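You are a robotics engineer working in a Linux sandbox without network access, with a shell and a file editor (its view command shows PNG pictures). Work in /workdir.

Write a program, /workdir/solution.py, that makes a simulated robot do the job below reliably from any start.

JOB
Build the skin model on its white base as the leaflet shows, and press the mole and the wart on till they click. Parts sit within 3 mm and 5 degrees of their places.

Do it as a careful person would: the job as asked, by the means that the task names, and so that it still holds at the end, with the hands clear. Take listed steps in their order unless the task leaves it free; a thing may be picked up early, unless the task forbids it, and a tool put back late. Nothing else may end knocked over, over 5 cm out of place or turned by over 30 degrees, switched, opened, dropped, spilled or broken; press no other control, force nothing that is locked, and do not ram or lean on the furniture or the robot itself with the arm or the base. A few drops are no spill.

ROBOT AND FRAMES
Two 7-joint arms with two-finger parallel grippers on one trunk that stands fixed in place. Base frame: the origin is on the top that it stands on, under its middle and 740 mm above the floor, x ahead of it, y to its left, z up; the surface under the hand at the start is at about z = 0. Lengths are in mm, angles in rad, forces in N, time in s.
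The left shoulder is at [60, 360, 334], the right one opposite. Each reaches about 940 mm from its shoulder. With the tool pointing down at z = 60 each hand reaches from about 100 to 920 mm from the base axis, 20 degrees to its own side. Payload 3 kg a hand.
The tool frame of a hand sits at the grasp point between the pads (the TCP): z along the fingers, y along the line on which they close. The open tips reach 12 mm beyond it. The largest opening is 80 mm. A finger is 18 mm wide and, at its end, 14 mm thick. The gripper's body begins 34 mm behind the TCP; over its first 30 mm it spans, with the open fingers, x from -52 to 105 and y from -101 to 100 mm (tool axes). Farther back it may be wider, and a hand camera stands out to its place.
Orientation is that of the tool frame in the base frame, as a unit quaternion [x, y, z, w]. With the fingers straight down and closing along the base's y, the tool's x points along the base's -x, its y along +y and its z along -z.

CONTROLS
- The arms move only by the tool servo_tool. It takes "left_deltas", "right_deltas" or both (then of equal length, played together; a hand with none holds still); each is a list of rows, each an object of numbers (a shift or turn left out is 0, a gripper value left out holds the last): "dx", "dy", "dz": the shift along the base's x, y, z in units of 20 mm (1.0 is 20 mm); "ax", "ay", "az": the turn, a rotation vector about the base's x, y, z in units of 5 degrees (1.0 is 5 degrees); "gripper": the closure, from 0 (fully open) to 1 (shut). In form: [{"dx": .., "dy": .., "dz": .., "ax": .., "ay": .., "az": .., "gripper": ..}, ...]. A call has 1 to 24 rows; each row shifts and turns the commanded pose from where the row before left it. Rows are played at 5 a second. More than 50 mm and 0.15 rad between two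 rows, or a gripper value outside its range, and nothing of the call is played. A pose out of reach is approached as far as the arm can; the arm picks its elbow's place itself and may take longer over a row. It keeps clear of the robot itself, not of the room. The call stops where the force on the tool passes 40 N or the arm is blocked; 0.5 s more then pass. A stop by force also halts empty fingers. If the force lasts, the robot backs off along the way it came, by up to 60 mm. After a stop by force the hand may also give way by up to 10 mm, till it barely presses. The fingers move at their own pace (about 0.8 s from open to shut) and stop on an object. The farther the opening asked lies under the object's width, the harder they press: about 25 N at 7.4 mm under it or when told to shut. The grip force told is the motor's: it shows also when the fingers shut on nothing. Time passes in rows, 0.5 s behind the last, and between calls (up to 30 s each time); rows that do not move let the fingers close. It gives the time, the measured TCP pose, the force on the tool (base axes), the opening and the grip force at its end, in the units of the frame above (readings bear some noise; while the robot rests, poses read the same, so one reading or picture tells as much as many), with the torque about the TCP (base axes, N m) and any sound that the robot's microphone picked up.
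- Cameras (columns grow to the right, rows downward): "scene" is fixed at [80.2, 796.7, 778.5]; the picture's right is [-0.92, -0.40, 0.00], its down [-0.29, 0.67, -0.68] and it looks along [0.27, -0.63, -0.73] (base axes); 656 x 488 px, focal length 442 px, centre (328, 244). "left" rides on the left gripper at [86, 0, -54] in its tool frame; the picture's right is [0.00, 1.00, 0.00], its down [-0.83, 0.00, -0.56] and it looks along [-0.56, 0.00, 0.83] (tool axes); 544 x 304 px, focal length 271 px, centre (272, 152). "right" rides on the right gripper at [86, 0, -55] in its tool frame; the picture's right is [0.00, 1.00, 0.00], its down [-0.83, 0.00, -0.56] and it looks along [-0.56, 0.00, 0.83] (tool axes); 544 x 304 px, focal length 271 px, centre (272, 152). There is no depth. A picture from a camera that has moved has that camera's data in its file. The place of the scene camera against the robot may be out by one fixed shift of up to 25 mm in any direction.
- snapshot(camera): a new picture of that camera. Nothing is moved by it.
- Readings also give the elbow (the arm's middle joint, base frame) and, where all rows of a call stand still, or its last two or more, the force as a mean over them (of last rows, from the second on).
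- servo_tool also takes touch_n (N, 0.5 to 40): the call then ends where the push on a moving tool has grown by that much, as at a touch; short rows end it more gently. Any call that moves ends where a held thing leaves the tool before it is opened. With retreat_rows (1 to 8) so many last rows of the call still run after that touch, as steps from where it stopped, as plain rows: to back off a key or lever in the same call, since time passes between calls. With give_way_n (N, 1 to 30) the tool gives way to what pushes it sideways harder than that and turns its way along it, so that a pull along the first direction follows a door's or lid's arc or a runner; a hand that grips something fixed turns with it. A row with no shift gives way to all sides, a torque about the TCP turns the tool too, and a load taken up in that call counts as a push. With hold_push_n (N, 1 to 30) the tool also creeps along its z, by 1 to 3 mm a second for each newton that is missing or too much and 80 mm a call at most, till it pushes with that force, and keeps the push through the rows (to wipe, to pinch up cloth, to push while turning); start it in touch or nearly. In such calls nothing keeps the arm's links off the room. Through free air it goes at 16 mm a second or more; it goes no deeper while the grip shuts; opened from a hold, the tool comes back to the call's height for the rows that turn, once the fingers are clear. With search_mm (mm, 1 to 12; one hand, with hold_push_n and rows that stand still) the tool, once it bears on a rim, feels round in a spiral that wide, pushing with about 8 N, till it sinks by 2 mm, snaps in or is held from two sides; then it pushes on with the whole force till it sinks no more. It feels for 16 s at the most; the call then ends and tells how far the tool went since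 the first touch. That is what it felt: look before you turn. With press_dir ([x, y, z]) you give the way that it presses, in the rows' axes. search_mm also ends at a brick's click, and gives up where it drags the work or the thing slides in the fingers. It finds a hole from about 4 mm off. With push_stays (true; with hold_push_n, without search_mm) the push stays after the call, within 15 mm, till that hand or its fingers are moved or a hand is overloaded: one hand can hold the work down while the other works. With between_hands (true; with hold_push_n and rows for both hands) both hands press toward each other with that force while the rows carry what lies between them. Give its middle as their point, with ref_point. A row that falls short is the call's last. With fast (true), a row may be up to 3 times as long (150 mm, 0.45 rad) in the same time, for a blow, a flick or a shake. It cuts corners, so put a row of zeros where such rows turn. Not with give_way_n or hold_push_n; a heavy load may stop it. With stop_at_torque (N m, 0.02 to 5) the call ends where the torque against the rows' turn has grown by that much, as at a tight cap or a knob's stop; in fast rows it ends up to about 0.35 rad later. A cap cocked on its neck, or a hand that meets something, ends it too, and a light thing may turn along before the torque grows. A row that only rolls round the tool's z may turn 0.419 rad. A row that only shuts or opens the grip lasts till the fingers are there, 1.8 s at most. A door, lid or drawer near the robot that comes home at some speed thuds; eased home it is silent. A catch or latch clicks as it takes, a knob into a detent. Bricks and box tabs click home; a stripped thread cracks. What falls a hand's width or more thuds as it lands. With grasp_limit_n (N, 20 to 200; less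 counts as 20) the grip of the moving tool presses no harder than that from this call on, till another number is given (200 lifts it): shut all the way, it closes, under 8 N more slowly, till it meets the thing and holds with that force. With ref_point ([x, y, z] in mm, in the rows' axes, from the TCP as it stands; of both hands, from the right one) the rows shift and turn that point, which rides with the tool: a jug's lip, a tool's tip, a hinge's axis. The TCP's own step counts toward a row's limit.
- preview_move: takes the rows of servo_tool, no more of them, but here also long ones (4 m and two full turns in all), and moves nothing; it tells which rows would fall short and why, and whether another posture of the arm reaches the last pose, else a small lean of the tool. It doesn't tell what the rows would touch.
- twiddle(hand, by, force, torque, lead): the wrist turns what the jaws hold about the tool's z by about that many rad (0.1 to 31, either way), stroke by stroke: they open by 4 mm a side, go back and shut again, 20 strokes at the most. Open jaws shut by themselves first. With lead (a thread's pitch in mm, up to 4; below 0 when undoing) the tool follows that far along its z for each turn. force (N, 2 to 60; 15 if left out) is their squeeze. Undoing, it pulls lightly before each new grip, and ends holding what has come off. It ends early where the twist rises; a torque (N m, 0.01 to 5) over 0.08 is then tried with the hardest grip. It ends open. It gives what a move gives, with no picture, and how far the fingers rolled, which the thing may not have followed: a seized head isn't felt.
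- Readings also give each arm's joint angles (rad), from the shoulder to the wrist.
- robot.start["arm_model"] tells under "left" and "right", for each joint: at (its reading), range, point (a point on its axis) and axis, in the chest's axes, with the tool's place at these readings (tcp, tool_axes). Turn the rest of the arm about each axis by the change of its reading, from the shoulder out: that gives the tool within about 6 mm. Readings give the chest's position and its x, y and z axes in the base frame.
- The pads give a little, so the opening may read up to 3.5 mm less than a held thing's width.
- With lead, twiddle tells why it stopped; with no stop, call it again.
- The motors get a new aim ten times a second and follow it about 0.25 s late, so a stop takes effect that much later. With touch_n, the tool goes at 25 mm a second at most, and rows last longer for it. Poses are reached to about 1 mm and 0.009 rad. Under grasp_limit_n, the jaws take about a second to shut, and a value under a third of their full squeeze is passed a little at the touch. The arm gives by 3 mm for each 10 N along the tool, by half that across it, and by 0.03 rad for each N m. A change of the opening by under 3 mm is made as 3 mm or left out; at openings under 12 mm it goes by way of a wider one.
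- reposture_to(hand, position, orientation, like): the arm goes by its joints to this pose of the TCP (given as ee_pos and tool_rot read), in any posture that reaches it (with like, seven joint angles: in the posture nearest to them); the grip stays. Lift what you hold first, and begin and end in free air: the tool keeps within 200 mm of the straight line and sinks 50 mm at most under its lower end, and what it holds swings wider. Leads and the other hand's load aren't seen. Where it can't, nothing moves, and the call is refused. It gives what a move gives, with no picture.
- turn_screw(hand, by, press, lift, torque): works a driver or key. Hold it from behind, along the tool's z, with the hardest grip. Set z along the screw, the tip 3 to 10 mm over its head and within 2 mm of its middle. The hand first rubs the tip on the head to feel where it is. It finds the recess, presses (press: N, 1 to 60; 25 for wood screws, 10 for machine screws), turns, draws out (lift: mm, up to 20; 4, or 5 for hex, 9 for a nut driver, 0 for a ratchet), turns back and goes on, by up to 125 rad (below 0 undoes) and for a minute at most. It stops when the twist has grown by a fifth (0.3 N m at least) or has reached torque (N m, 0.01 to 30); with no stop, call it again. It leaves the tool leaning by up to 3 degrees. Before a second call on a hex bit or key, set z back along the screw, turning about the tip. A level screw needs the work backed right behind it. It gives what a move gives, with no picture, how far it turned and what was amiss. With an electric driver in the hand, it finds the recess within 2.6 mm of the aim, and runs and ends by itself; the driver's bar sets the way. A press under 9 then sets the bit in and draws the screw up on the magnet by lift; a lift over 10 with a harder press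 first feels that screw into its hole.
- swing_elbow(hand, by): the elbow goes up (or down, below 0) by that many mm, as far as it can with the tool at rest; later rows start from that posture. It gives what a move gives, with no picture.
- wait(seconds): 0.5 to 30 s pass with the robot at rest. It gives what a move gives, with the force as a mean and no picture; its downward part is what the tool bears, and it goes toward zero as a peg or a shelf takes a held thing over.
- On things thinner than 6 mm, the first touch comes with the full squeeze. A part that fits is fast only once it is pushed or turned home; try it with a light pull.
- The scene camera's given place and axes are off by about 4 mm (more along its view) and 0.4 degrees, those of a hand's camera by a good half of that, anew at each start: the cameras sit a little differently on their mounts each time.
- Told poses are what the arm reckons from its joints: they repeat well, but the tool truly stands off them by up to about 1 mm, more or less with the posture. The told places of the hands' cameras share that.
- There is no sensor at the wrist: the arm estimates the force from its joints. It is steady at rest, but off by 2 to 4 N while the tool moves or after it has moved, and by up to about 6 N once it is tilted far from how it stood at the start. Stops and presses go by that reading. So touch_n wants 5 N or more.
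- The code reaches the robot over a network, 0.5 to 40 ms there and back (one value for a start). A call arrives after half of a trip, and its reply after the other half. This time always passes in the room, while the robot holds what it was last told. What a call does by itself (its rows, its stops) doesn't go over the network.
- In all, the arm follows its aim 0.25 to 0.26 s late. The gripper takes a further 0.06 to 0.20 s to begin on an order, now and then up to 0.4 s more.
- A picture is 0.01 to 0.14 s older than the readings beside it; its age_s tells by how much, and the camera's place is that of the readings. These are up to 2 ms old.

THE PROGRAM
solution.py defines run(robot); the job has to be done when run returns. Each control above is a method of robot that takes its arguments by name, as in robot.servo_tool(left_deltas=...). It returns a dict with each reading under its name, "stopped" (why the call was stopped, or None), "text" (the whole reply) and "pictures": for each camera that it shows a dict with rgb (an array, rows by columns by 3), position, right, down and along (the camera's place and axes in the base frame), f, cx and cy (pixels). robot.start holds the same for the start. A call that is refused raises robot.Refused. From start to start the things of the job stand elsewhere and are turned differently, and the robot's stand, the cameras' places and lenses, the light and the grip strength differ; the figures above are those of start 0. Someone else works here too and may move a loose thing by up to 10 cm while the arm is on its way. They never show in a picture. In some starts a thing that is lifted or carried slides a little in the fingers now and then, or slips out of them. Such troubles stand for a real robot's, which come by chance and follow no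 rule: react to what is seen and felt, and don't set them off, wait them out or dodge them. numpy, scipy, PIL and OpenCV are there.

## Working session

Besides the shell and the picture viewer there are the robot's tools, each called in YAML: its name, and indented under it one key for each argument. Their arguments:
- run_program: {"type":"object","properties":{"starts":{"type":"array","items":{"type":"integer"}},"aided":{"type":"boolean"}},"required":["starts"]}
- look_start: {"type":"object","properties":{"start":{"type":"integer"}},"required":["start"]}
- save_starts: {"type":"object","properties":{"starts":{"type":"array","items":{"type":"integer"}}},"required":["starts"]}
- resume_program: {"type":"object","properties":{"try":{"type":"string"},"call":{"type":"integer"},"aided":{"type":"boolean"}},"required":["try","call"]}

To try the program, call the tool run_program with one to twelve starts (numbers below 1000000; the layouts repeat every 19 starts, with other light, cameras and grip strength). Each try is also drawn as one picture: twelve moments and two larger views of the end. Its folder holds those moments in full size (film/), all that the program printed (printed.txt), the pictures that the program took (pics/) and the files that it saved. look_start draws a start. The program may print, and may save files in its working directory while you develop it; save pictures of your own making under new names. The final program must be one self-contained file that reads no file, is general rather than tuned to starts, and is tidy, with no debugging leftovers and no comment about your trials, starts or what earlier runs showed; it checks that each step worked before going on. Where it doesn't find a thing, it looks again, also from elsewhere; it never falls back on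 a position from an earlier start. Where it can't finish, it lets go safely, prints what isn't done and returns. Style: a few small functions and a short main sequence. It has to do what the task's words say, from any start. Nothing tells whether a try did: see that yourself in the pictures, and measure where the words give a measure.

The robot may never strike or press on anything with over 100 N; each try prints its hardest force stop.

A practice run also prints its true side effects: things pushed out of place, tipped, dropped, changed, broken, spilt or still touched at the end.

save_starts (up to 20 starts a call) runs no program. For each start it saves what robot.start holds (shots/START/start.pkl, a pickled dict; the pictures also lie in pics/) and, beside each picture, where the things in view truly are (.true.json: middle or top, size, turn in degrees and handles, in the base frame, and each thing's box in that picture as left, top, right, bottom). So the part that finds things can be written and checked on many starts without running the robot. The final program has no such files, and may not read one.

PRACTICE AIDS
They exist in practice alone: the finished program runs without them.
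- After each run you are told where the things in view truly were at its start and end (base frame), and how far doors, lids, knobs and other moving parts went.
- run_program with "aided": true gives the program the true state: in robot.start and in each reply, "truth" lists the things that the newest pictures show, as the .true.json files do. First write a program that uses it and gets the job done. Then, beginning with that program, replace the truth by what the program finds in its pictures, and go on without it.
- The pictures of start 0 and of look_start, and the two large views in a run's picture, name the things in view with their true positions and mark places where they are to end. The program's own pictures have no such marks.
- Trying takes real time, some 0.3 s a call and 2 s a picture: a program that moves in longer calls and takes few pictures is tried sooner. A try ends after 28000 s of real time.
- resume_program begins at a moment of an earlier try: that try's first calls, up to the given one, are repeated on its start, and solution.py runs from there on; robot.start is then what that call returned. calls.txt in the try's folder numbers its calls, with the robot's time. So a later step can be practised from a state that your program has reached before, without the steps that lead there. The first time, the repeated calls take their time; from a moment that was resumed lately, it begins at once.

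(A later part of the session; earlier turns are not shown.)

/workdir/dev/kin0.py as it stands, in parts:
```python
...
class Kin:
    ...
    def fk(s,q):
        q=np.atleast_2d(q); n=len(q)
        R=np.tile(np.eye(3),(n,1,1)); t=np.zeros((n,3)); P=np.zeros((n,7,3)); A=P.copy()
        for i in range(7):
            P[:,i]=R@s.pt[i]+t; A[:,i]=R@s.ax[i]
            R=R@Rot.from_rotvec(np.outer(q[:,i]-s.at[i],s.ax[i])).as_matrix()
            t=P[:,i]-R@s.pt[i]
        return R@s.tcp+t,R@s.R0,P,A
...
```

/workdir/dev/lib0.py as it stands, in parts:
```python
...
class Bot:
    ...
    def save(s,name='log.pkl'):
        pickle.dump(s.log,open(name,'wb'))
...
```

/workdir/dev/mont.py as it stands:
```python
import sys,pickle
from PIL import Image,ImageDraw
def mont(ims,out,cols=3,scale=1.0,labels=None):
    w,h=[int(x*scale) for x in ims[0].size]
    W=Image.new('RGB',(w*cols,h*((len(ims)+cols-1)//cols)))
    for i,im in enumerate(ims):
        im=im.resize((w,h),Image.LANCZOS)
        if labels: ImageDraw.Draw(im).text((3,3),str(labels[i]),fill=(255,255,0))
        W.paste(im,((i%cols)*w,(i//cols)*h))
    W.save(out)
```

```bash
cd /workdir; sed -e 's/(1 is at the shoulder)//; s/the force on the tool passed its limit/F/; s/(the readings.*//; s/the arm would meet the robot.s body/BODY/; s/short by.*rad//; s/stopped in row//; s/(left hand)//' runs/007_start9/printed.txt | head -78 | cut -c1-150; python3 -c "
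import sys; sys.path.insert(0,'dev')
from mont import *
L=pickle.load(open('runs/007_start9/log.pkl','rb'))
mont([Image.fromarray(l['pic']['rgb']).rotate(180) for l in L],'v/p0.png',2,1.3)"
```

```text
right go [ 363 -520  330] err [-0.5 -0.5  0.4] [ 0.11 -0.11 -0.11] t 0.9 []
left go [400 100 300] err [ 0.  -0.3 -0.3] [-0.11 -0.11  0.11] t 2.6 []
left go [164.5  77.7 243.6] err [0.6 0.9 0.2] [-0.1  -0.35 -0.12] t 7.3 []
left go [ 95.6  11.6 332.4] err [-0.1  0.3 -0.5] [0.11 0.26 0.07] t 8.8 []
left go [ 196.5 -123.5  390.7] err [-0.   0.   0.8] [ 0.36 -0.12  0.13] t 11.0 []
left go [250.1 290.8 320. ] err [ 0.2  0.5 -0.5] [-0.36  0.22 -0.1 ] t 13.8 []
110 -107 30 35 0.0 r 159.0 [ 0.01  0.96 -1.35  2.98  1.22  1.25 -2.67] (row 16: BODY; short by 12.0  None
0 40 0 80 1.0 r 139.0 [-0.2   0.74 -1.18  2.9   1.03  1.22 -2.52] (row 1: BODY; short by 12.0 m None
60 17 30 80 0.6 r 141.0 [-0.18  0.64 -1.16  2.92  0.99  1.13 -2.3 ] (row 1: BODY; short by 8.0 mm None
60 40 45 80 0.0 r 127.0 [ 0.41  0.38 -1.5   3.03  0.71  0.99 -0.8 ] (row 5: BODY; short by 7.0 mm None
30 -171 45 160 -1.0 r 95.0 [ 0.41 -1.34 -1.34  3.03 -0.74  1.9  -2.11] (row 20: BODY; short by 6.0 m None
110 53 0 35 0.6 r 232.0 [-0.1   0.41 -1.31  3.03  1.57  0.39 -0.1 ] (row 11: joint 4 at its end ; short by None
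0 -66 0 35 0.0 r 232.0 [ 1.84  0.42 -1.32  3.03  1.57  0.41 -2.18] (row 11: joint 4 at its end ; short by None
0 1 0 80 0.6 r 259.0 [-1.01 -0.88  1.52  3.03  1.43  0.89 -0.85] (row 9: BODY; short by 9.0 mm None
30 -76 30 35 1.0 r 174.0 [-2.23  0.21  1.51  3.03 -0.45  0.68 -1.03] (row 15: BODY; short by 12.0  None
110 5 45 160 0.6 r 114.0 [-2.66 -0.81  0.94  3.03  0.44  1.56 -0.38] (row 19: BODY; short by 12.0  None
110 -75 30 160 0.0 r 149.0 [-1.04 -1.25 -1.18  3.04 -0.78  1.68 -0.56] (row 17: BODY; short by 15.0  None
60 -38 30 35 0.0 r 133.0 [ 1.2   1.67 -1.18  3.03  1.56  1.98 -1.55] (row 18: joint 4 at its end ; short by None
60 -26 0 35 0.0 r 119.0 [ 0.44  0.9  -0.91  2.73  0.85  1.34 -1.28] (row 1: BODY; short by 7.0 mm None
90 -89 15 160 -0.6 r 190.0 [-2.55 -1.73  1.32  3.03  1.12  1.91 -2.48] (row 14: joint 2, 4 at its end ; short None
30 -119 45 80 0.6 r 141.0 [-1.13 -0.14  0.66  2.99  0.11  1.06 -2.15] (row 17: BODY; short by 8.0 m None
0 45 0 35 -1.0 r 285.0 [ 2.42 -0.1  -2.64  3.   -0.72  0.07  1.28] (row 7: BODY; short by 6.0 mm None
30 57 0 35 0.0 r 232.0 [ 1.31  0.42 -1.32  3.03  1.57  0.41 -0.04] (row 11: joint 4 at its end ; short by None
90 -139 0 160 -0.6 r 251.0 [-2.57 -1.72  1.35  3.03  1.36  1.74 -3.32] (row 10: joint 2, 4 at its end ; short None
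110 -118 30 160 0.0 r 137.0 [ 0.27  1.6  -1.81  3.04  0.92  1.96 -3.  ] (row 17: BODY; short by 5.0 m None
60 -126 15 160 0.0 r 190.0 [-2.03 -1.72  1.32  3.03  1.12  1.91 -3.14] (row 14: joint 2, 4 at its end ; short None
90 -99 15 160 -1.0 r 190.0 [-2.56 -1.72  1.32  3.03  1.13  1.92 -2.67] (row 14: joint 2, 4 at its end ; short None
110 74 0 35 -0.6 r 232.0 [-0.07  0.43 -1.32  3.03  1.57  0.42  0.27] (row 11: joint 4 at its end ; short by None
90 -10 0 160 1.0 r 250.0 [-2.57 -1.72  1.35  3.03  1.36  1.75 -1.06] (row 10: joint 2, 4 at its end ; short None
60 78 15 35 -0.6 r 192.0 [ 1.06  1.27 -1.32  3.03  1.57  1.41  0.49] (row 14: joint 4 at its end ; short by None
0 -13 15 35 1.0 r 154.0 [ 0.53  0.68 -1.05  2.84  0.92  1.14  0.67] (row 3: BODY; short by 6.0 mm  3 : F at 49 N 
90 -56 45 160 -1.0 r 116.0 [-0.85 -0.79 -0.92  3.03 -0.43  1.54 -0.53] (row 19: BODY; short by 13.0  None
60 -37 15 35 -1.0 r 238.0 [ 0.48 -0.16 -1.7   3.01 -0.5   0.42 -0.32] (row 10: BODY; short by 5.0 m None
0 18 15 80 -1.0 r 210.0 [ 2.14  1.02 -1.64  3.04  1.22  1.2  -0.46] (row 12: BODY; short by 5.0 m None
110 -149 45 35 -1.0 r 150.0 [-0.66  0.3  -1.08  2.92  0.41  0.93 -2.9 ] (row 17: BODY; short by 15.0  None
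110 81 45 160 0.0 r 109.0 [-2.76 -0.96  1.1   3.03  0.56  1.65  0.82] (row 19: BODY; short by 6.0 m None
0 85 45 160 1.0 r 109.0 [-0.85 -0.98  1.12  3.03  0.56  1.66  0.86] (row 19: BODY; short by 5.0 m None
30 83 0 35 1.0 r 232.0 [-1.83 -0.41  1.82  3.03  1.58  0.4   0.4 ] (row 11: joint 4 at its end ; short by None
30 -50 45 35 0.0 r 138.0 [-0.51  0.1  -0.01  2.97  0.    0.86 -0.88] (row 17: BODY; short by 6.0 m None
110 69 45 160 0.0 r 107.0 [-2.78 -1.    1.14  3.03  0.58  1.67  0.58] (row 19: BODY; short by 5.0 m None
90 18 0 35 0.6 r 232.0 [ 0.26  0.42 -1.32  3.03  1.57  0.4  -0.72] (row 11: joint 4 at its end ; short by None
60 14 0 35 0.0 r 232.0 [ 0.8   0.42 -1.32  3.03  1.57  0.41 -0.78] (row 11: joint 4 at its end ; short by None
0 -42 30 160 1.0 r 155.0 [-0.84 -1.13  1.1   3.03  0.72  1.58 -1.4 ] (row 16: BODY; short by 7.0 m None
30 47 0 80 0.0 r 256.0 [-1.53 -1.23  1.61  3.03  1.57  1.22 -0.06] (row 9: joint 4 at its end ; short by  None
90 -64 0 160 1.0 r 251.0 [-2.56 -1.72  1.35  3.04  1.36  1.75 -2.  ] (row 10: joint 2, 4 at its end ; short None
0 -110 15 35 0.0 r 194.0 [ 2.04  0.99 -1.38  3.03  1.46  1.14 -2.79] (row 14: joint 4 at its end ; short by None
30 -119 45 35 0.0 r 162.0 [ 1.63  0.74 -1.25  2.94  1.12  1.11 -2.62] (row 2: BODY; short by 10.0 m None
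90 -22 0 160 0.6 r 161.0 [ 1.38  0.53 -1.26  2.93  0.98  1.09 -2.36] (row 2: BODY; short by 10.0 m None
90 -29 45 35 0.0 r 118.0 [-1.52  0.07 -0.04  3.03  0.01  0.83 -0.5 ] (row 19: joint 4 at its end ; short by None
60 41 15 160 0.6 r 190.0 [-2.03 -1.72  1.32  3.03  1.12  1.91 -0.22] (row 14: joint 2, 4 at its end ; short None
90 -80 45 35 0.6 r 138.0 [-2.18  0.11  0.56  2.97 -0.1   0.86 -1.32] (row 17: BODY; short by 6.0 m None
30 49 15 160 0.0 r 190.0 [-1.5  -1.72  1.31  3.04  1.12  1.91 -0.07] (row 14: joint 2, 4 at its end ; short None
110 66 15 160 0.0 r 197.0 [-2.85 -1.49  1.24  3.04  1.04  1.7   0.31] (row 13: joint 1, 4 at its end ; short None
60 -68 45 160 -1.0 r 117.0 [-0.36 -0.75 -0.87  3.03 -0.39  1.52 -0.77] (row 19: BODY; short by 14.0  None
0 -81 0 35 0.0 r 232.0 [ 1.83  0.41 -1.32  3.03  1.57  0.4  -2.46] (row 11: joint 4 at its end ; short by None
30 -106 30 160 -1.0 r 132.0 [-1.48 -1.72  1.37  3.03  0.94  2.06 -2.85] (row 18: joint 2, 4 at its end ; short None
90 -146 45 35 1.0 r 126.0 [-2.46  0.12  0.82  3.01 -0.16  0.85 -2.43] (row 18: BODY; short by 9.0 m None
60 -77 0 35 -0.6 r 232.0 [ 0.78  0.39 -1.32  3.03  1.57  0.38 -2.38] (row 11: joint 4 at its end ; short by None
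30 84 15 80 -1.0 r 203.0 [ 1.65  1.6  -1.47  3.03  1.48  1.75  0.58] (row 13: joint 4 at its end ; short by None
0 -107 0 80 1.0 r 258.0 [-1.01 -0.94  1.54  3.03  1.45  0.95 -2.74] (row 9: BODY; short by 9.0 mm None
90 -42 45 80 -0.6 r 125.0 [-0.61 -0.3  -1.12  3.03 -0.33  1.08 -0.48] (row 18: BODY; short by 6.0 m None
60 -95 45 35 0.0 r 141.0 [-1.01  0.1  -0.03  2.96  0.    0.86 -1.66] (row 17: BODY; short by 9.0 m None
30 39 45 35 -1.0 r 126.0 [ 0.73  0.2  -1.11  3.01  0.31  0.86  0.47] (row 18: BODY; short by 8.0 m None
60 70 45 160 -1.0 r 107.0 [-1.9  -1.    1.14  3.03  0.57  1.67  0.59] (row 19: BODY; short by 4.0 m None
90 -113 45 80 0.0 r 136.0 [-1.48 -0.13 -0.1   3.01 -0.01  1.05 -1.97] (row 17: BODY; short by 4.0 m None
0 13 30 160 0.0 r 148.0 [-2.24  1.29  1.94  3.03 -0.81  1.71  1.01] (row 17: BODY; short by 14.0  None
90 66 0 80 0.6 r 256.0 [-2.57 -1.23  1.61  3.03  1.57  1.23  0.27] (row 9: joint 4 at its end ; short by  None
90 -128 15 160 0.6 r 190.0 [-2.55 -1.72  1.32  3.04  1.12  1.91 -3.16] (row 14: joint 2, 4 at its end ; short None
0 -178 15 80 -1.0 r 227.0 [ 0.94 -0.55 -1.25  3.03 -0.85  0.79 -2.55] (row 11: BODY; short by 6.0 m None
90 -21 45 160 0.0 r 88.0 [-2.51 -1.51  1.42  3.03  0.79  2.03 -1.33] (row 21: BODY; short by 13.0  None
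90 2 0 80 0.0 r 256.0 [ 0.57  1.24 -1.53  3.03  1.57  1.23 -0.86] (row 9: joint 4 at its end ; short by  None
90 -17 15 160 1.0 r 190.0 [-2.55 -1.72  1.31  3.03  1.12  1.91 -1.24] (row 14: joint 2, 4 at its end ; short None
0 -45 0 80 -1.0 r 258.0 [ 2.13  0.94 -1.61  3.03  1.46  0.94 -1.66] (row 9: BODY; short by 9.0 mm None
t: 792.0
left_ee_pos: [318.2, 360.1, 99.9]
left_tool_rot: [0.383, 0.924, 0.0, 0.001]
left_force: [0.2, 2.0, 1.7]
left_torque: [-0.33, 0.05, -0.01]
```

View /workdir/v/p0.png

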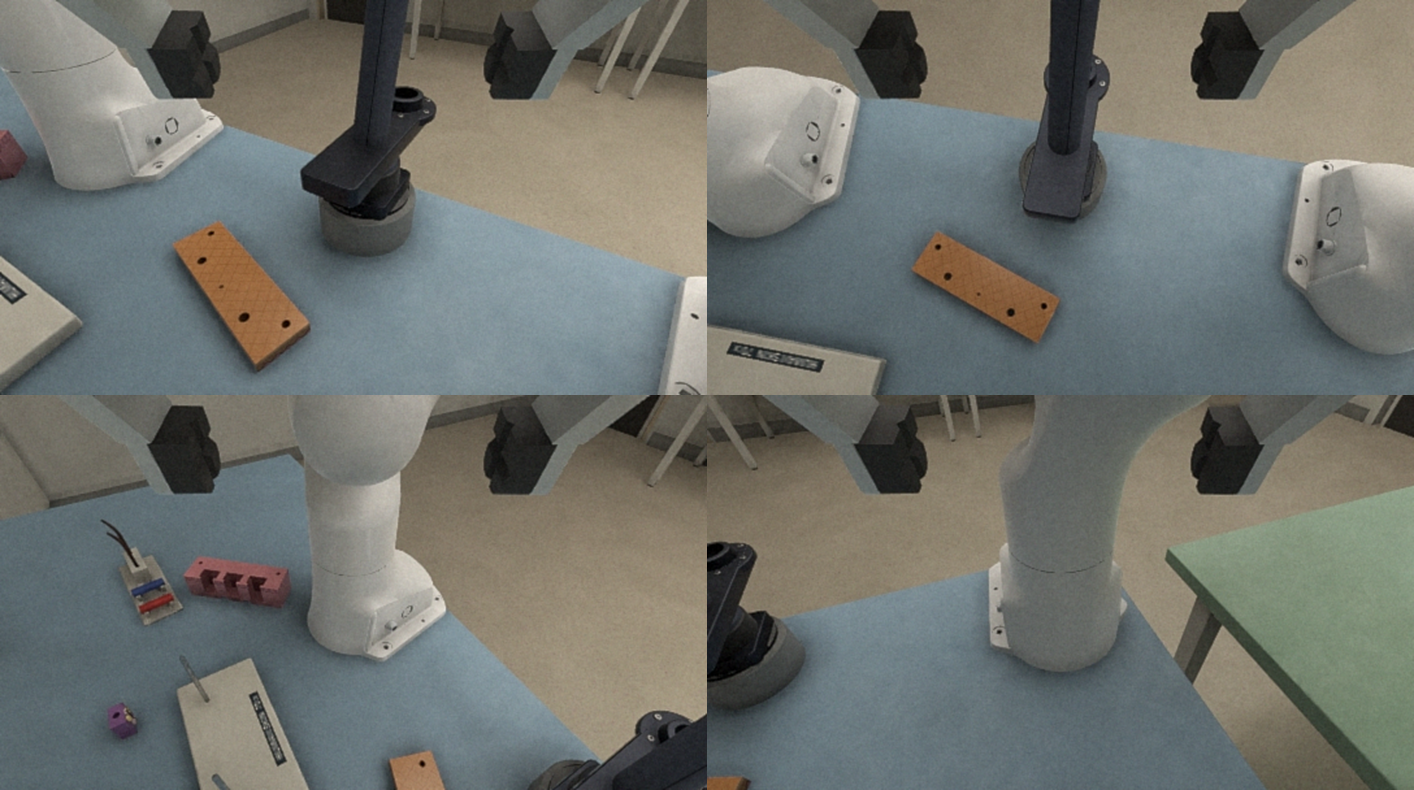

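```bash
cd /workdir; sed -n 12,50p runs/007_start9/calls.txt | tr '\n' ';' ; echo; grep -c . runs/007_start9/calls.txt; grep -i -c stop runs/007_start9/calls.txt; python3 -c "
from PIL import Image
im=Image.open('runs/007_start9/film.png'); print(im.size); im.resize((im.width*3//4,im.height*3//4)).save('v/f.png')"
```

```text
12 20.7 s reposture_to;13 20.7 s preview_move;14 26.6 s servo_tool;15 28.1 s reposture_to;16 29.3 s reposture_to;17 30.4 s reposture_to;18 30.4 s preview_move;19 31.1 s servo_tool;20 32.0 s reposture_to;21 33.3 s reposture_to;22 34.5 s reposture_to;23 34.5 s preview_move;24 35.3 s servo_tool;25 36.2 s reposture_to;26 37.9 s reposture_to;27 39.7 s reposture_to;28 39.7 s preview_move;29 41.2 s servo_tool;30 44.3 s reposture_to;31 50.2 s reposture_to;32 51.1 s reposture_to;33 51.1 s preview_move;34 55.7 s servo_tool;35 59.1 s reposture_to;36 64.9 s reposture_to;37 66.7 s reposture_to;38 66.7 s preview_move;39 71.7 s servo_tool;40 76.5 s reposture_to;41 81.5 s reposture_to;42 83.0 s reposture_to;43 83.0 s preview_move;44 86.0 s servo_tool;45 89.7 s reposture_to;46 91.7 s reposture_to;47 93.2 s reposture_to;48 93.2 s preview_move;49 95.6 s servo_tool;50 97.7 s reposture_to;
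361
0
(1280, 1000)
```

View /workdir/v/f.png

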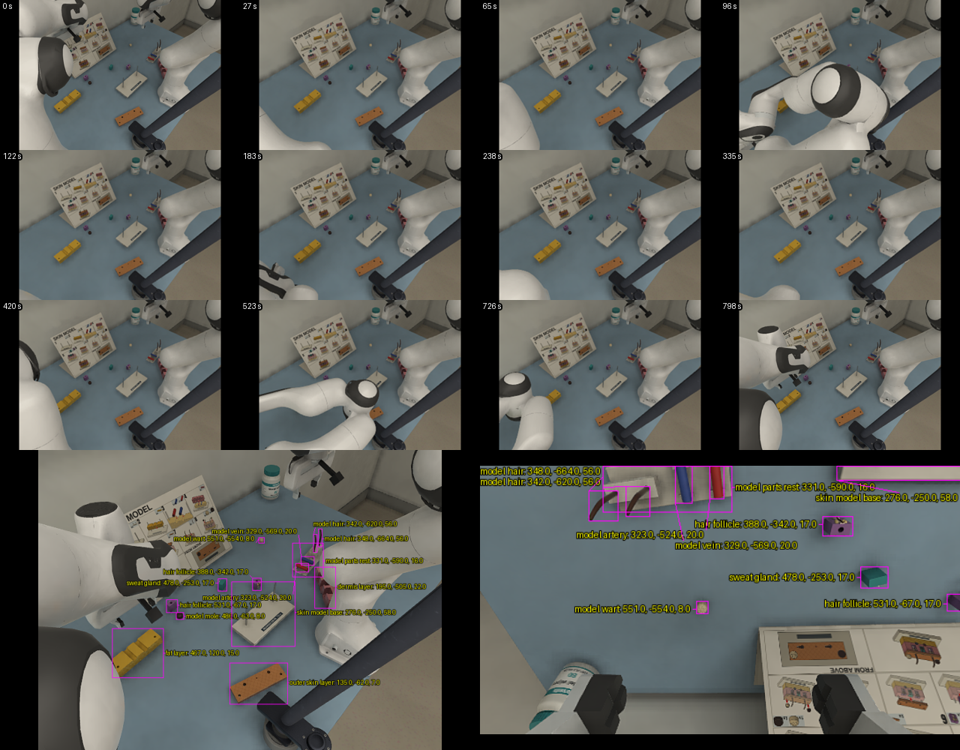

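```bash
cd /workdir/dev; cat > sc.py <<'EOF'
import pickle,numpy as np
from kin0 import *
np.set_printoptions(suppress=True,precision=2,linewidth=200)
data,am=pickle.load(open('../runs/007_start9/self.pkl','rb'))
K=Kin({'arm_model':am,'chest position':[0,0,334]},'left')
g=lambda *a:np.stack(np.meshgrid(*a,indexing='ij'),-1).reshape(-1,3).astype(float)
hand=dict(body=(g([0],np.linspace(-80,80,9),[-55,-75]),23),fing=(g([0],[-50,50],[0,-20]),13),cam=(np.array([[93.,0,-66]]),19),back=(g([-40],[0],[-57]),15),flange=(g([0],[0],[-120,-150,-180,-210]),46))
for q,txt in data:
    if 'body' not in txt or 'row 1:' in txt or 'row 2:' in txt or 'row 3:' in txt: continue
    p,R,P,A=[x[0] for x in K.fk(q)]
    out={}
    mov={k:(v@R.T+p,r) for k,(v,r) in hand.items()}
    mov['wrist+']=(P[4]+np.outer([0,30,60],A[5]),50); mov['wrist-']=(P[4]-np.outer([0,30,60],A[5]),50)
    mov['elbow']=(P[3]+np.outer([-50,0,50],A[3]),60)
    col=np.array([[60,360,z] for z in range(0,340,10)],float)
    fix=dict(col=(col,60),sh=(P[1]+np.outer([-60,-30,30,60],A[1]),60),foot=(g([0,-40],[330,390],[20]),60),pole=(g([0],[0],np.arange(0,800,20)),25))
    for a,(X,r) in mov.items():
        for b,(Y,s) in fix.items():
            D=np.linalg.norm(X[:,None]-Y,axis=2); out[a+'/'+b]=(D.min()-r-s,X[np.argmin(D.min(1))][2])
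    best=sorted(out,key=lambda k:out[k][0])[:4]
    print(q,' '.join(f'{k}:{out[k][0]:.0f}@{out[k][1]:.0f}' for k in best))
EOF
python3 sc.py
```

```text
[ 0.01  0.96 -1.35  2.98  1.22  1.25 -2.67] wrist+/sh:15@286 fing/foot:23@79 body/col:39@141 fing/col:45@79
[ 0.41  0.38 -1.5   3.03  0.71  0.99 -0.8 ] wrist+/sh:21@290 cam/col:22@171 wrist-/sh:48@276 fing/foot:53@52
[ 0.41 -1.34 -1.34  3.03 -0.74  1.9  -2.11] wrist-/sh:27@399 fing/col:29@186 back/col:33@248 back/sh:38@248
[-1.01 -0.88  1.52  3.03  1.43  0.89 -0.85] wrist+/sh:-1@306 elbow/pole:-0@500 wrist-/sh:47@306 wrist+/col:48@306
[-2.23  0.21  1.51  3.03 -0.45  0.68 -1.03] wrist-/sh:34@285 wrist+/sh:47@276 body/col:52@141 fing/col:59@79
[-2.66 -0.81  0.94  3.03  0.44  1.56 -0.38] cam/sh:-1@293 cam/col:17@293 fing/col:49@184 wrist+/sh:58@392
[-1.04 -1.25 -1.18  3.04 -0.78  1.68 -0.56] body/sh:24@283 body/col:29@266 wrist-/sh:30@412 fing/col:35@204
[-1.13 -0.14  0.66  2.99  0.11  1.06 -2.15] fing/col:39@131 body/col:52@189 wrist-/sh:85@307 wrist+/sh:87@308
[ 2.42 -0.1  -2.64  3.   -0.72  0.07  1.28] wrist-/sh:50@263 wrist-/col:69@263 wrist+/sh:93@263 wrist+/col:102@263
[ 0.27  1.6  -1.81  3.04  0.92  1.96 -3.  ] wrist+/sh:18@409 body/col:27@262 body/sh:28@280 fing/col:28@201
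[-0.85 -0.79 -0.92  3.03 -0.43  1.54 -0.53] fing/col:17@209 body/col:33@265 cam/sh:36@264 body/sh:47@265
[ 0.48 -0.16 -1.7   3.01 -0.5   0.42 -0.32] wrist-/sh:36@282 wrist+/sh:54@276 wrist-/col:85@282 wrist+/col:103@276
[ 2.14  1.02 -1.64  3.04  1.22  1.2  -0.46] elbow/pole:-13@462 wrist+/sh:2@327 wrist-/sh:46@316 wrist+/col:53@327
[-0.66  0.3  -1.08  2.92  0.41  0.93 -2.9 ] fing/foot:23@73 body/foot:59@123 fing/col:65@73 wrist+/sh:68@273
[-2.76 -0.96  1.1   3.03  0.56  1.65  0.82] fing/col:2@215 body/sh:9@275 body/col:10@275 wrist+/sh:47@402
[-0.85 -0.98  1.12  3.03  0.56  1.66  0.86] fing/col:1@215 body/sh:6@275 body/col:9@275 elbow/pole:21@502
[-0.51  0.1  -0.01  2.97  0.    0.86 -0.88] fing/col:42@82 body/col:60@137 cam/col:81@144 fing/foot:110@82
[-2.78 -1.    1.14  3.03  0.58  1.67  0.58] fing/col:4@212 body/col:15@271 body/sh:21@285 wrist+/sh:43@401
[-0.84 -1.13  1.1   3.03  0.72  1.58 -1.4 ] elbow/pole:16@462 body/sh:38@272 wrist+/sh:38@412 wrist-/sh:55@394
[-2.18  0.11  0.56  2.97 -0.1   0.86 -1.32] fing/col:31@90 body/col:39@150 fing/foot:49@90 wrist-/sh:86@267
[-0.36 -0.75 -0.87  3.03 -0.39  1.52 -0.77] fing/col:13@213 body/col:25@271 body/sh:35@271 cam/sh:57@251
[-2.46  0.12  0.82  3.01 -0.16  0.85 -2.43] fing/foot:22@74 fing/col:41@74 wrist-/sh:62@268 body/foot:64@125
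[-1.01 -0.94  1.54  3.03  1.45  0.95 -2.74] elbow/pole:-7@482 wrist+/sh:-2@307 wrist-/sh:47@307 wrist+/col:48@307
[-0.61 -0.3  -1.12  3.03 -0.33  1.08 -0.48] fing/col:35@123 wrist-/sh:53@312 wrist+/sh:55@306 body/col:56@176
[-1.01  0.1  -0.03  2.96  0.    0.86 -1.66] fing/col:34@90 body/col:41@150 fing/foot:72@90 back/col:109@98
[ 0.73  0.2  -1.11  3.01  0.31  0.86  0.47] fing/col:37@77 wrist+/sh:48@272 cam/col:56@153 body/col:59@130
[-1.9  -1.    1.14  3.03  0.57  1.67  0.59] fing/col:3@213 body/col:14@272 body/sh:20@272 wrist+/sh:44@401
[-1.48 -0.13 -0.1   3.01 -0.01  1.05 -1.97] fing/col:32@133 body/col:43@191 fing/foot:67@133 back/col:94@152
[-2.24  1.29  1.94  3.03 -0.81  1.71  1.01] cam/sh:17@282 cam/col:26@282 wrist-/sh:29@411 wrist+/sh:52@390
[ 0.94 -0.55 -1.25  3.03 -0.85  0.79 -2.55] wrist-/sh:25@327 wrist+/sh:51@319 wrist-/col:67@327 wrist+/col:103@319
[-2.51 -1.51  1.42  3.03  0.79  2.03 -1.33] cam/col:1@288 cam/sh:5@288 fing/col:16@192 wrist+/sh:22@396
[ 2.13  0.94 -1.61  3.03  1.46  0.94 -1.66] elbow/pole:-6@484 wrist+/sh:-2@307 wrist-/sh:47@307 wrist+/col:48@307
```

```bash
cd /workdir; ls; ls dev runs; wc -l dev/*.py; cat dev/lib0.py dev/kin0.py dev/rect.py dev/lay.py dev/mont.py
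```

```text
dev
pics
runs
shots
solution.py
start0
v
dev:
ba.py
ba1.py
calL.pkl
calR.pkl
e1.py
e2.py
e3.py
e4.py
e5.py
kin0.py
lay.py
lib0.py
mont.py
rect.py
sc.py

runs:
002_start5
003_start5
004_start5
005_start5
006_start0
007_start9
   85 dev/ba.py
   25 dev/ba1.py
   18 dev/e1.py
   22 dev/e2.py
   36 dev/e3.py
   32 dev/e4.py
   42 dev/e5.py
   27 dev/kin0.py
   17 dev/lay.py
   41 dev/lib0.py
   10 dev/mont.py
   17 dev/rect.py
   21 dev/sc.py
  393 total
import numpy as np, cv2, pickle
from scipy.spatial.transform import Rotation as Rot
DOWN = np.array([[-1.,0,0],[0,1,0],[0,0,-1]])
def rz(a): return Rot.from_euler('z',a,degrees=True).as_matrix()
def ry(a): return Rot.from_euler('y',a,degrees=True).as_matrix()
def rx(a): return Rot.from_euler('x',a,degrees=True).as_matrix()
CAM=np.array([86.,0,-54])
class Bot:
    def __init__(s,robot):
        s.r=robot; s.last=dict(robot.start); s.log=[]
    def take(s,res):
        s.last.update(res); return res
    def pose(s,h):
        return np.array(s.last[h+'_ee_pos'],float), Rot.from_quat(s.last[h+'_tool_rot']).as_matrix()
    def rows(s,h,p,R,step=45,astep=0.13):
        p0,R0=s.pose(h)
        d=np.array(p,float)-p0; w=Rot.from_matrix(R@R0.T).as_rotvec()
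        n=max(1,int(np.ceil(max(np.linalg.norm(d)/step,np.linalg.norm(w)/astep))))
        d=d/n/20; w=np.degrees(w)/n/5
        return [dict(dx=d[0],dy=d[1],dz=d[2],ax=w[0],ay=w[1],az=w[2]) for _ in range(n)]
    def go(s,h,p,R,grip=None,step=45,**kw):
        rows=s.rows(h,p,R,step)
        if grip is not None: rows[0]['gripper']=grip
        while rows:
            res=s.take(s.r.servo_tool(**{h+'_deltas':rows[:24]},**kw)); rows=rows[24:]
            if res['stopped']: print('STOP',res['stopped']); break
        p1,R1=s.pose(h)
        print(h,'go',np.round(p,1),'err',np.round(p1-p,1),np.round(np.degrees(Rot.from_matrix(R1@R.T).as_rotvec()),2),'t',res['t'],list(res.get('pictures',{})))
        return res
    def snap(s,h,tag=''):
        res=s.take(s.r.snapshot(camera=h)); pic=res['pictures'][h]
        s.log.append(dict(tag=tag,hand=h,pic=pic,pose=s.pose(h) if h!='scene' else None,truth=res.get('truth')))
        return pic
    def save(s,name='log.pkl'):
        pickle.dump(s.log,open(name,'wb'))
    def lookat(s,h,target,yaw,pitch,dist):
        """camera looks at target, heading yaw, pitch = view angle from the vertical"""
        R=rz(yaw)@ry(-(pitch-34.2))@DOWN
        along=R@np.array([-0.562,0,0.827])
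        p=np.array(target)-along*dist-R@CAM
        return s.go(h,p,R)
import numpy as np
from scipy.spatial.transform import Rotation as Rot
class Kin:
    def __init__(s,start,h):
        m=start['arm_model'][h]; o=np.array(start['chest position'])
        s.at=np.array(m['at']); s.lo,s.hi=np.array(m['range']).T
        s.pt=np.array(m['point'])+o; s.ax=np.array(m['axis']); s.ax/=np.linalg.norm(s.ax,axis=1)[:,None]
        s.tcp=np.array(m['tcp'])+o; s.R0=Rot.from_matrix(np.array(m['tool_axes']).T).as_matrix()
    def fk(s,q):
        q=np.atleast_2d(q); n=len(q)
        R=np.tile(np.eye(3),(n,1,1)); t=np.zeros((n,3)); P=np.zeros((n,7,3)); A=P.copy()
        for i in range(7):
            P[:,i]=R@s.pt[i]+t; A[:,i]=R@s.ax[i]
            R=R@Rot.from_rotvec(np.outer(q[:,i]-s.at[i],s.ax[i])).as_matrix()
            t=P[:,i]-R@s.pt[i]
        return R@s.tcp+t,R@s.R0,P,A
    def ik(s,p,R,q,it=40,margin=0.05):
        q=np.array(np.atleast_2d(q),float)
        for k in range(it):
            tp,tR,P,A=s.fk(q)
            e=np.hstack([(p-tp)/300,Rot.from_matrix(R@tR.transpose(0,2,1)).as_rotvec()])
            J=np.concatenate([np.cross(A,tp[:,None]-P)/300,A],2)
            Jt=J.transpose(0,2,1)
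            dq=(J@np.linalg.solve(Jt@J+1e-3*np.eye(6),e[...,None]))[...,0]
            dq*=np.minimum(1,0.4/(np.abs(dq).max(1,keepdims=True)+1e-9))
            q=np.clip(q+dq,s.lo+margin,s.hi-margin)
        return q,np.linalg.norm(e,axis=1)*300
import numpy as np,cv2,pickle
def proj(pic,P):
    d=np.asarray(P,float)-pic['position']; z=d@pic['along']
    return np.stack([pic['cx']+pic['f']*(d@pic['right'])/z, pic['cy']+pic['f']*(d@pic['down'])/z],-1)
def rect(pic,o,u,v,hu,hv,s=6,grid=10):
    a=np.arange(-hu,hu,1/s); b=np.arange(hv,-hv,-1/s)
    P=np.array(o,float)+a[None,:,None]*np.array(u)+b[:,None,None]*np.array(v)
    q=(proj(pic,P)-0.5).astype(np.float32)
    im=cv2.remap(pic['rgb'],q[...,0],q[...,1],cv2.INTER_CUBIC)
    im=np.clip(im*1.4,0,255).astype(np.uint8)
    if grid:
        for x in range(-(int(hu)//grid)*grid,int(hu)+1,grid):
            for y in range(-(int(hv)//grid)*grid,int(hv)+1,grid):
                cv2.drawMarker(im,(int((x+hu)*s),int((hv-y)*s)),(0,255,0) if x and y else (255,255,0),cv2.MARKER_CROSS,7)
    return im
def ax(yaw):
    c,s=np.cos(np.radians(yaw)),np.sin(np.radians(yaw)); return np.array([c,s,0]),np.array([-s,c,0])
import json,pickle,numpy as np
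def things(i):
    T=[];seen=set()
    for c in ['scene','left','right']:
        for t in json.load(open(f'/workdir/shots/{i}/pics/000_{c}.true.json'))['things']:
            k=(t['name'],tuple(t['centre']))
            if k not in seen: seen.add(k); T.append(t)
    return T
if __name__=='__main__':
  for i in range(19):
    s=''
    for t in things(i):
        if t['name'] in('leaflet','model wipes tub','model hair','model vein','model artery'): continue
        c=t['centre']; l=np.hypot(c[0]-60,c[1]-360); r=np.hypot(c[0]-60,c[1]+360)
        ok=[300<l<780,300<r<780]
        if not any(ok) or 'base' in t['name']: s+=' %s%s L%d R%d;'%(t['name'],c[:2],l,r)
    print(i,s)
import sys,pickle
from PIL import Image,ImageDraw
def mont(ims,out,cols=3,scale=1.0,labels=None):
    w,h=[int(x*scale) for x in ims[0].size]
    W=Image.new('RGB',(w*cols,h*((len(ims)+cols-1)//cols)))
    for i,im in enumerate(ims):
        im=im.resize((w,h),Image.LANCZOS)
        if labels: ImageDraw.Draw(im).text((3,3),str(labels[i]),fill=(255,255,0))
        W.paste(im,((i%cols)*w,(i//cols)*h))
    W.save(out)
```

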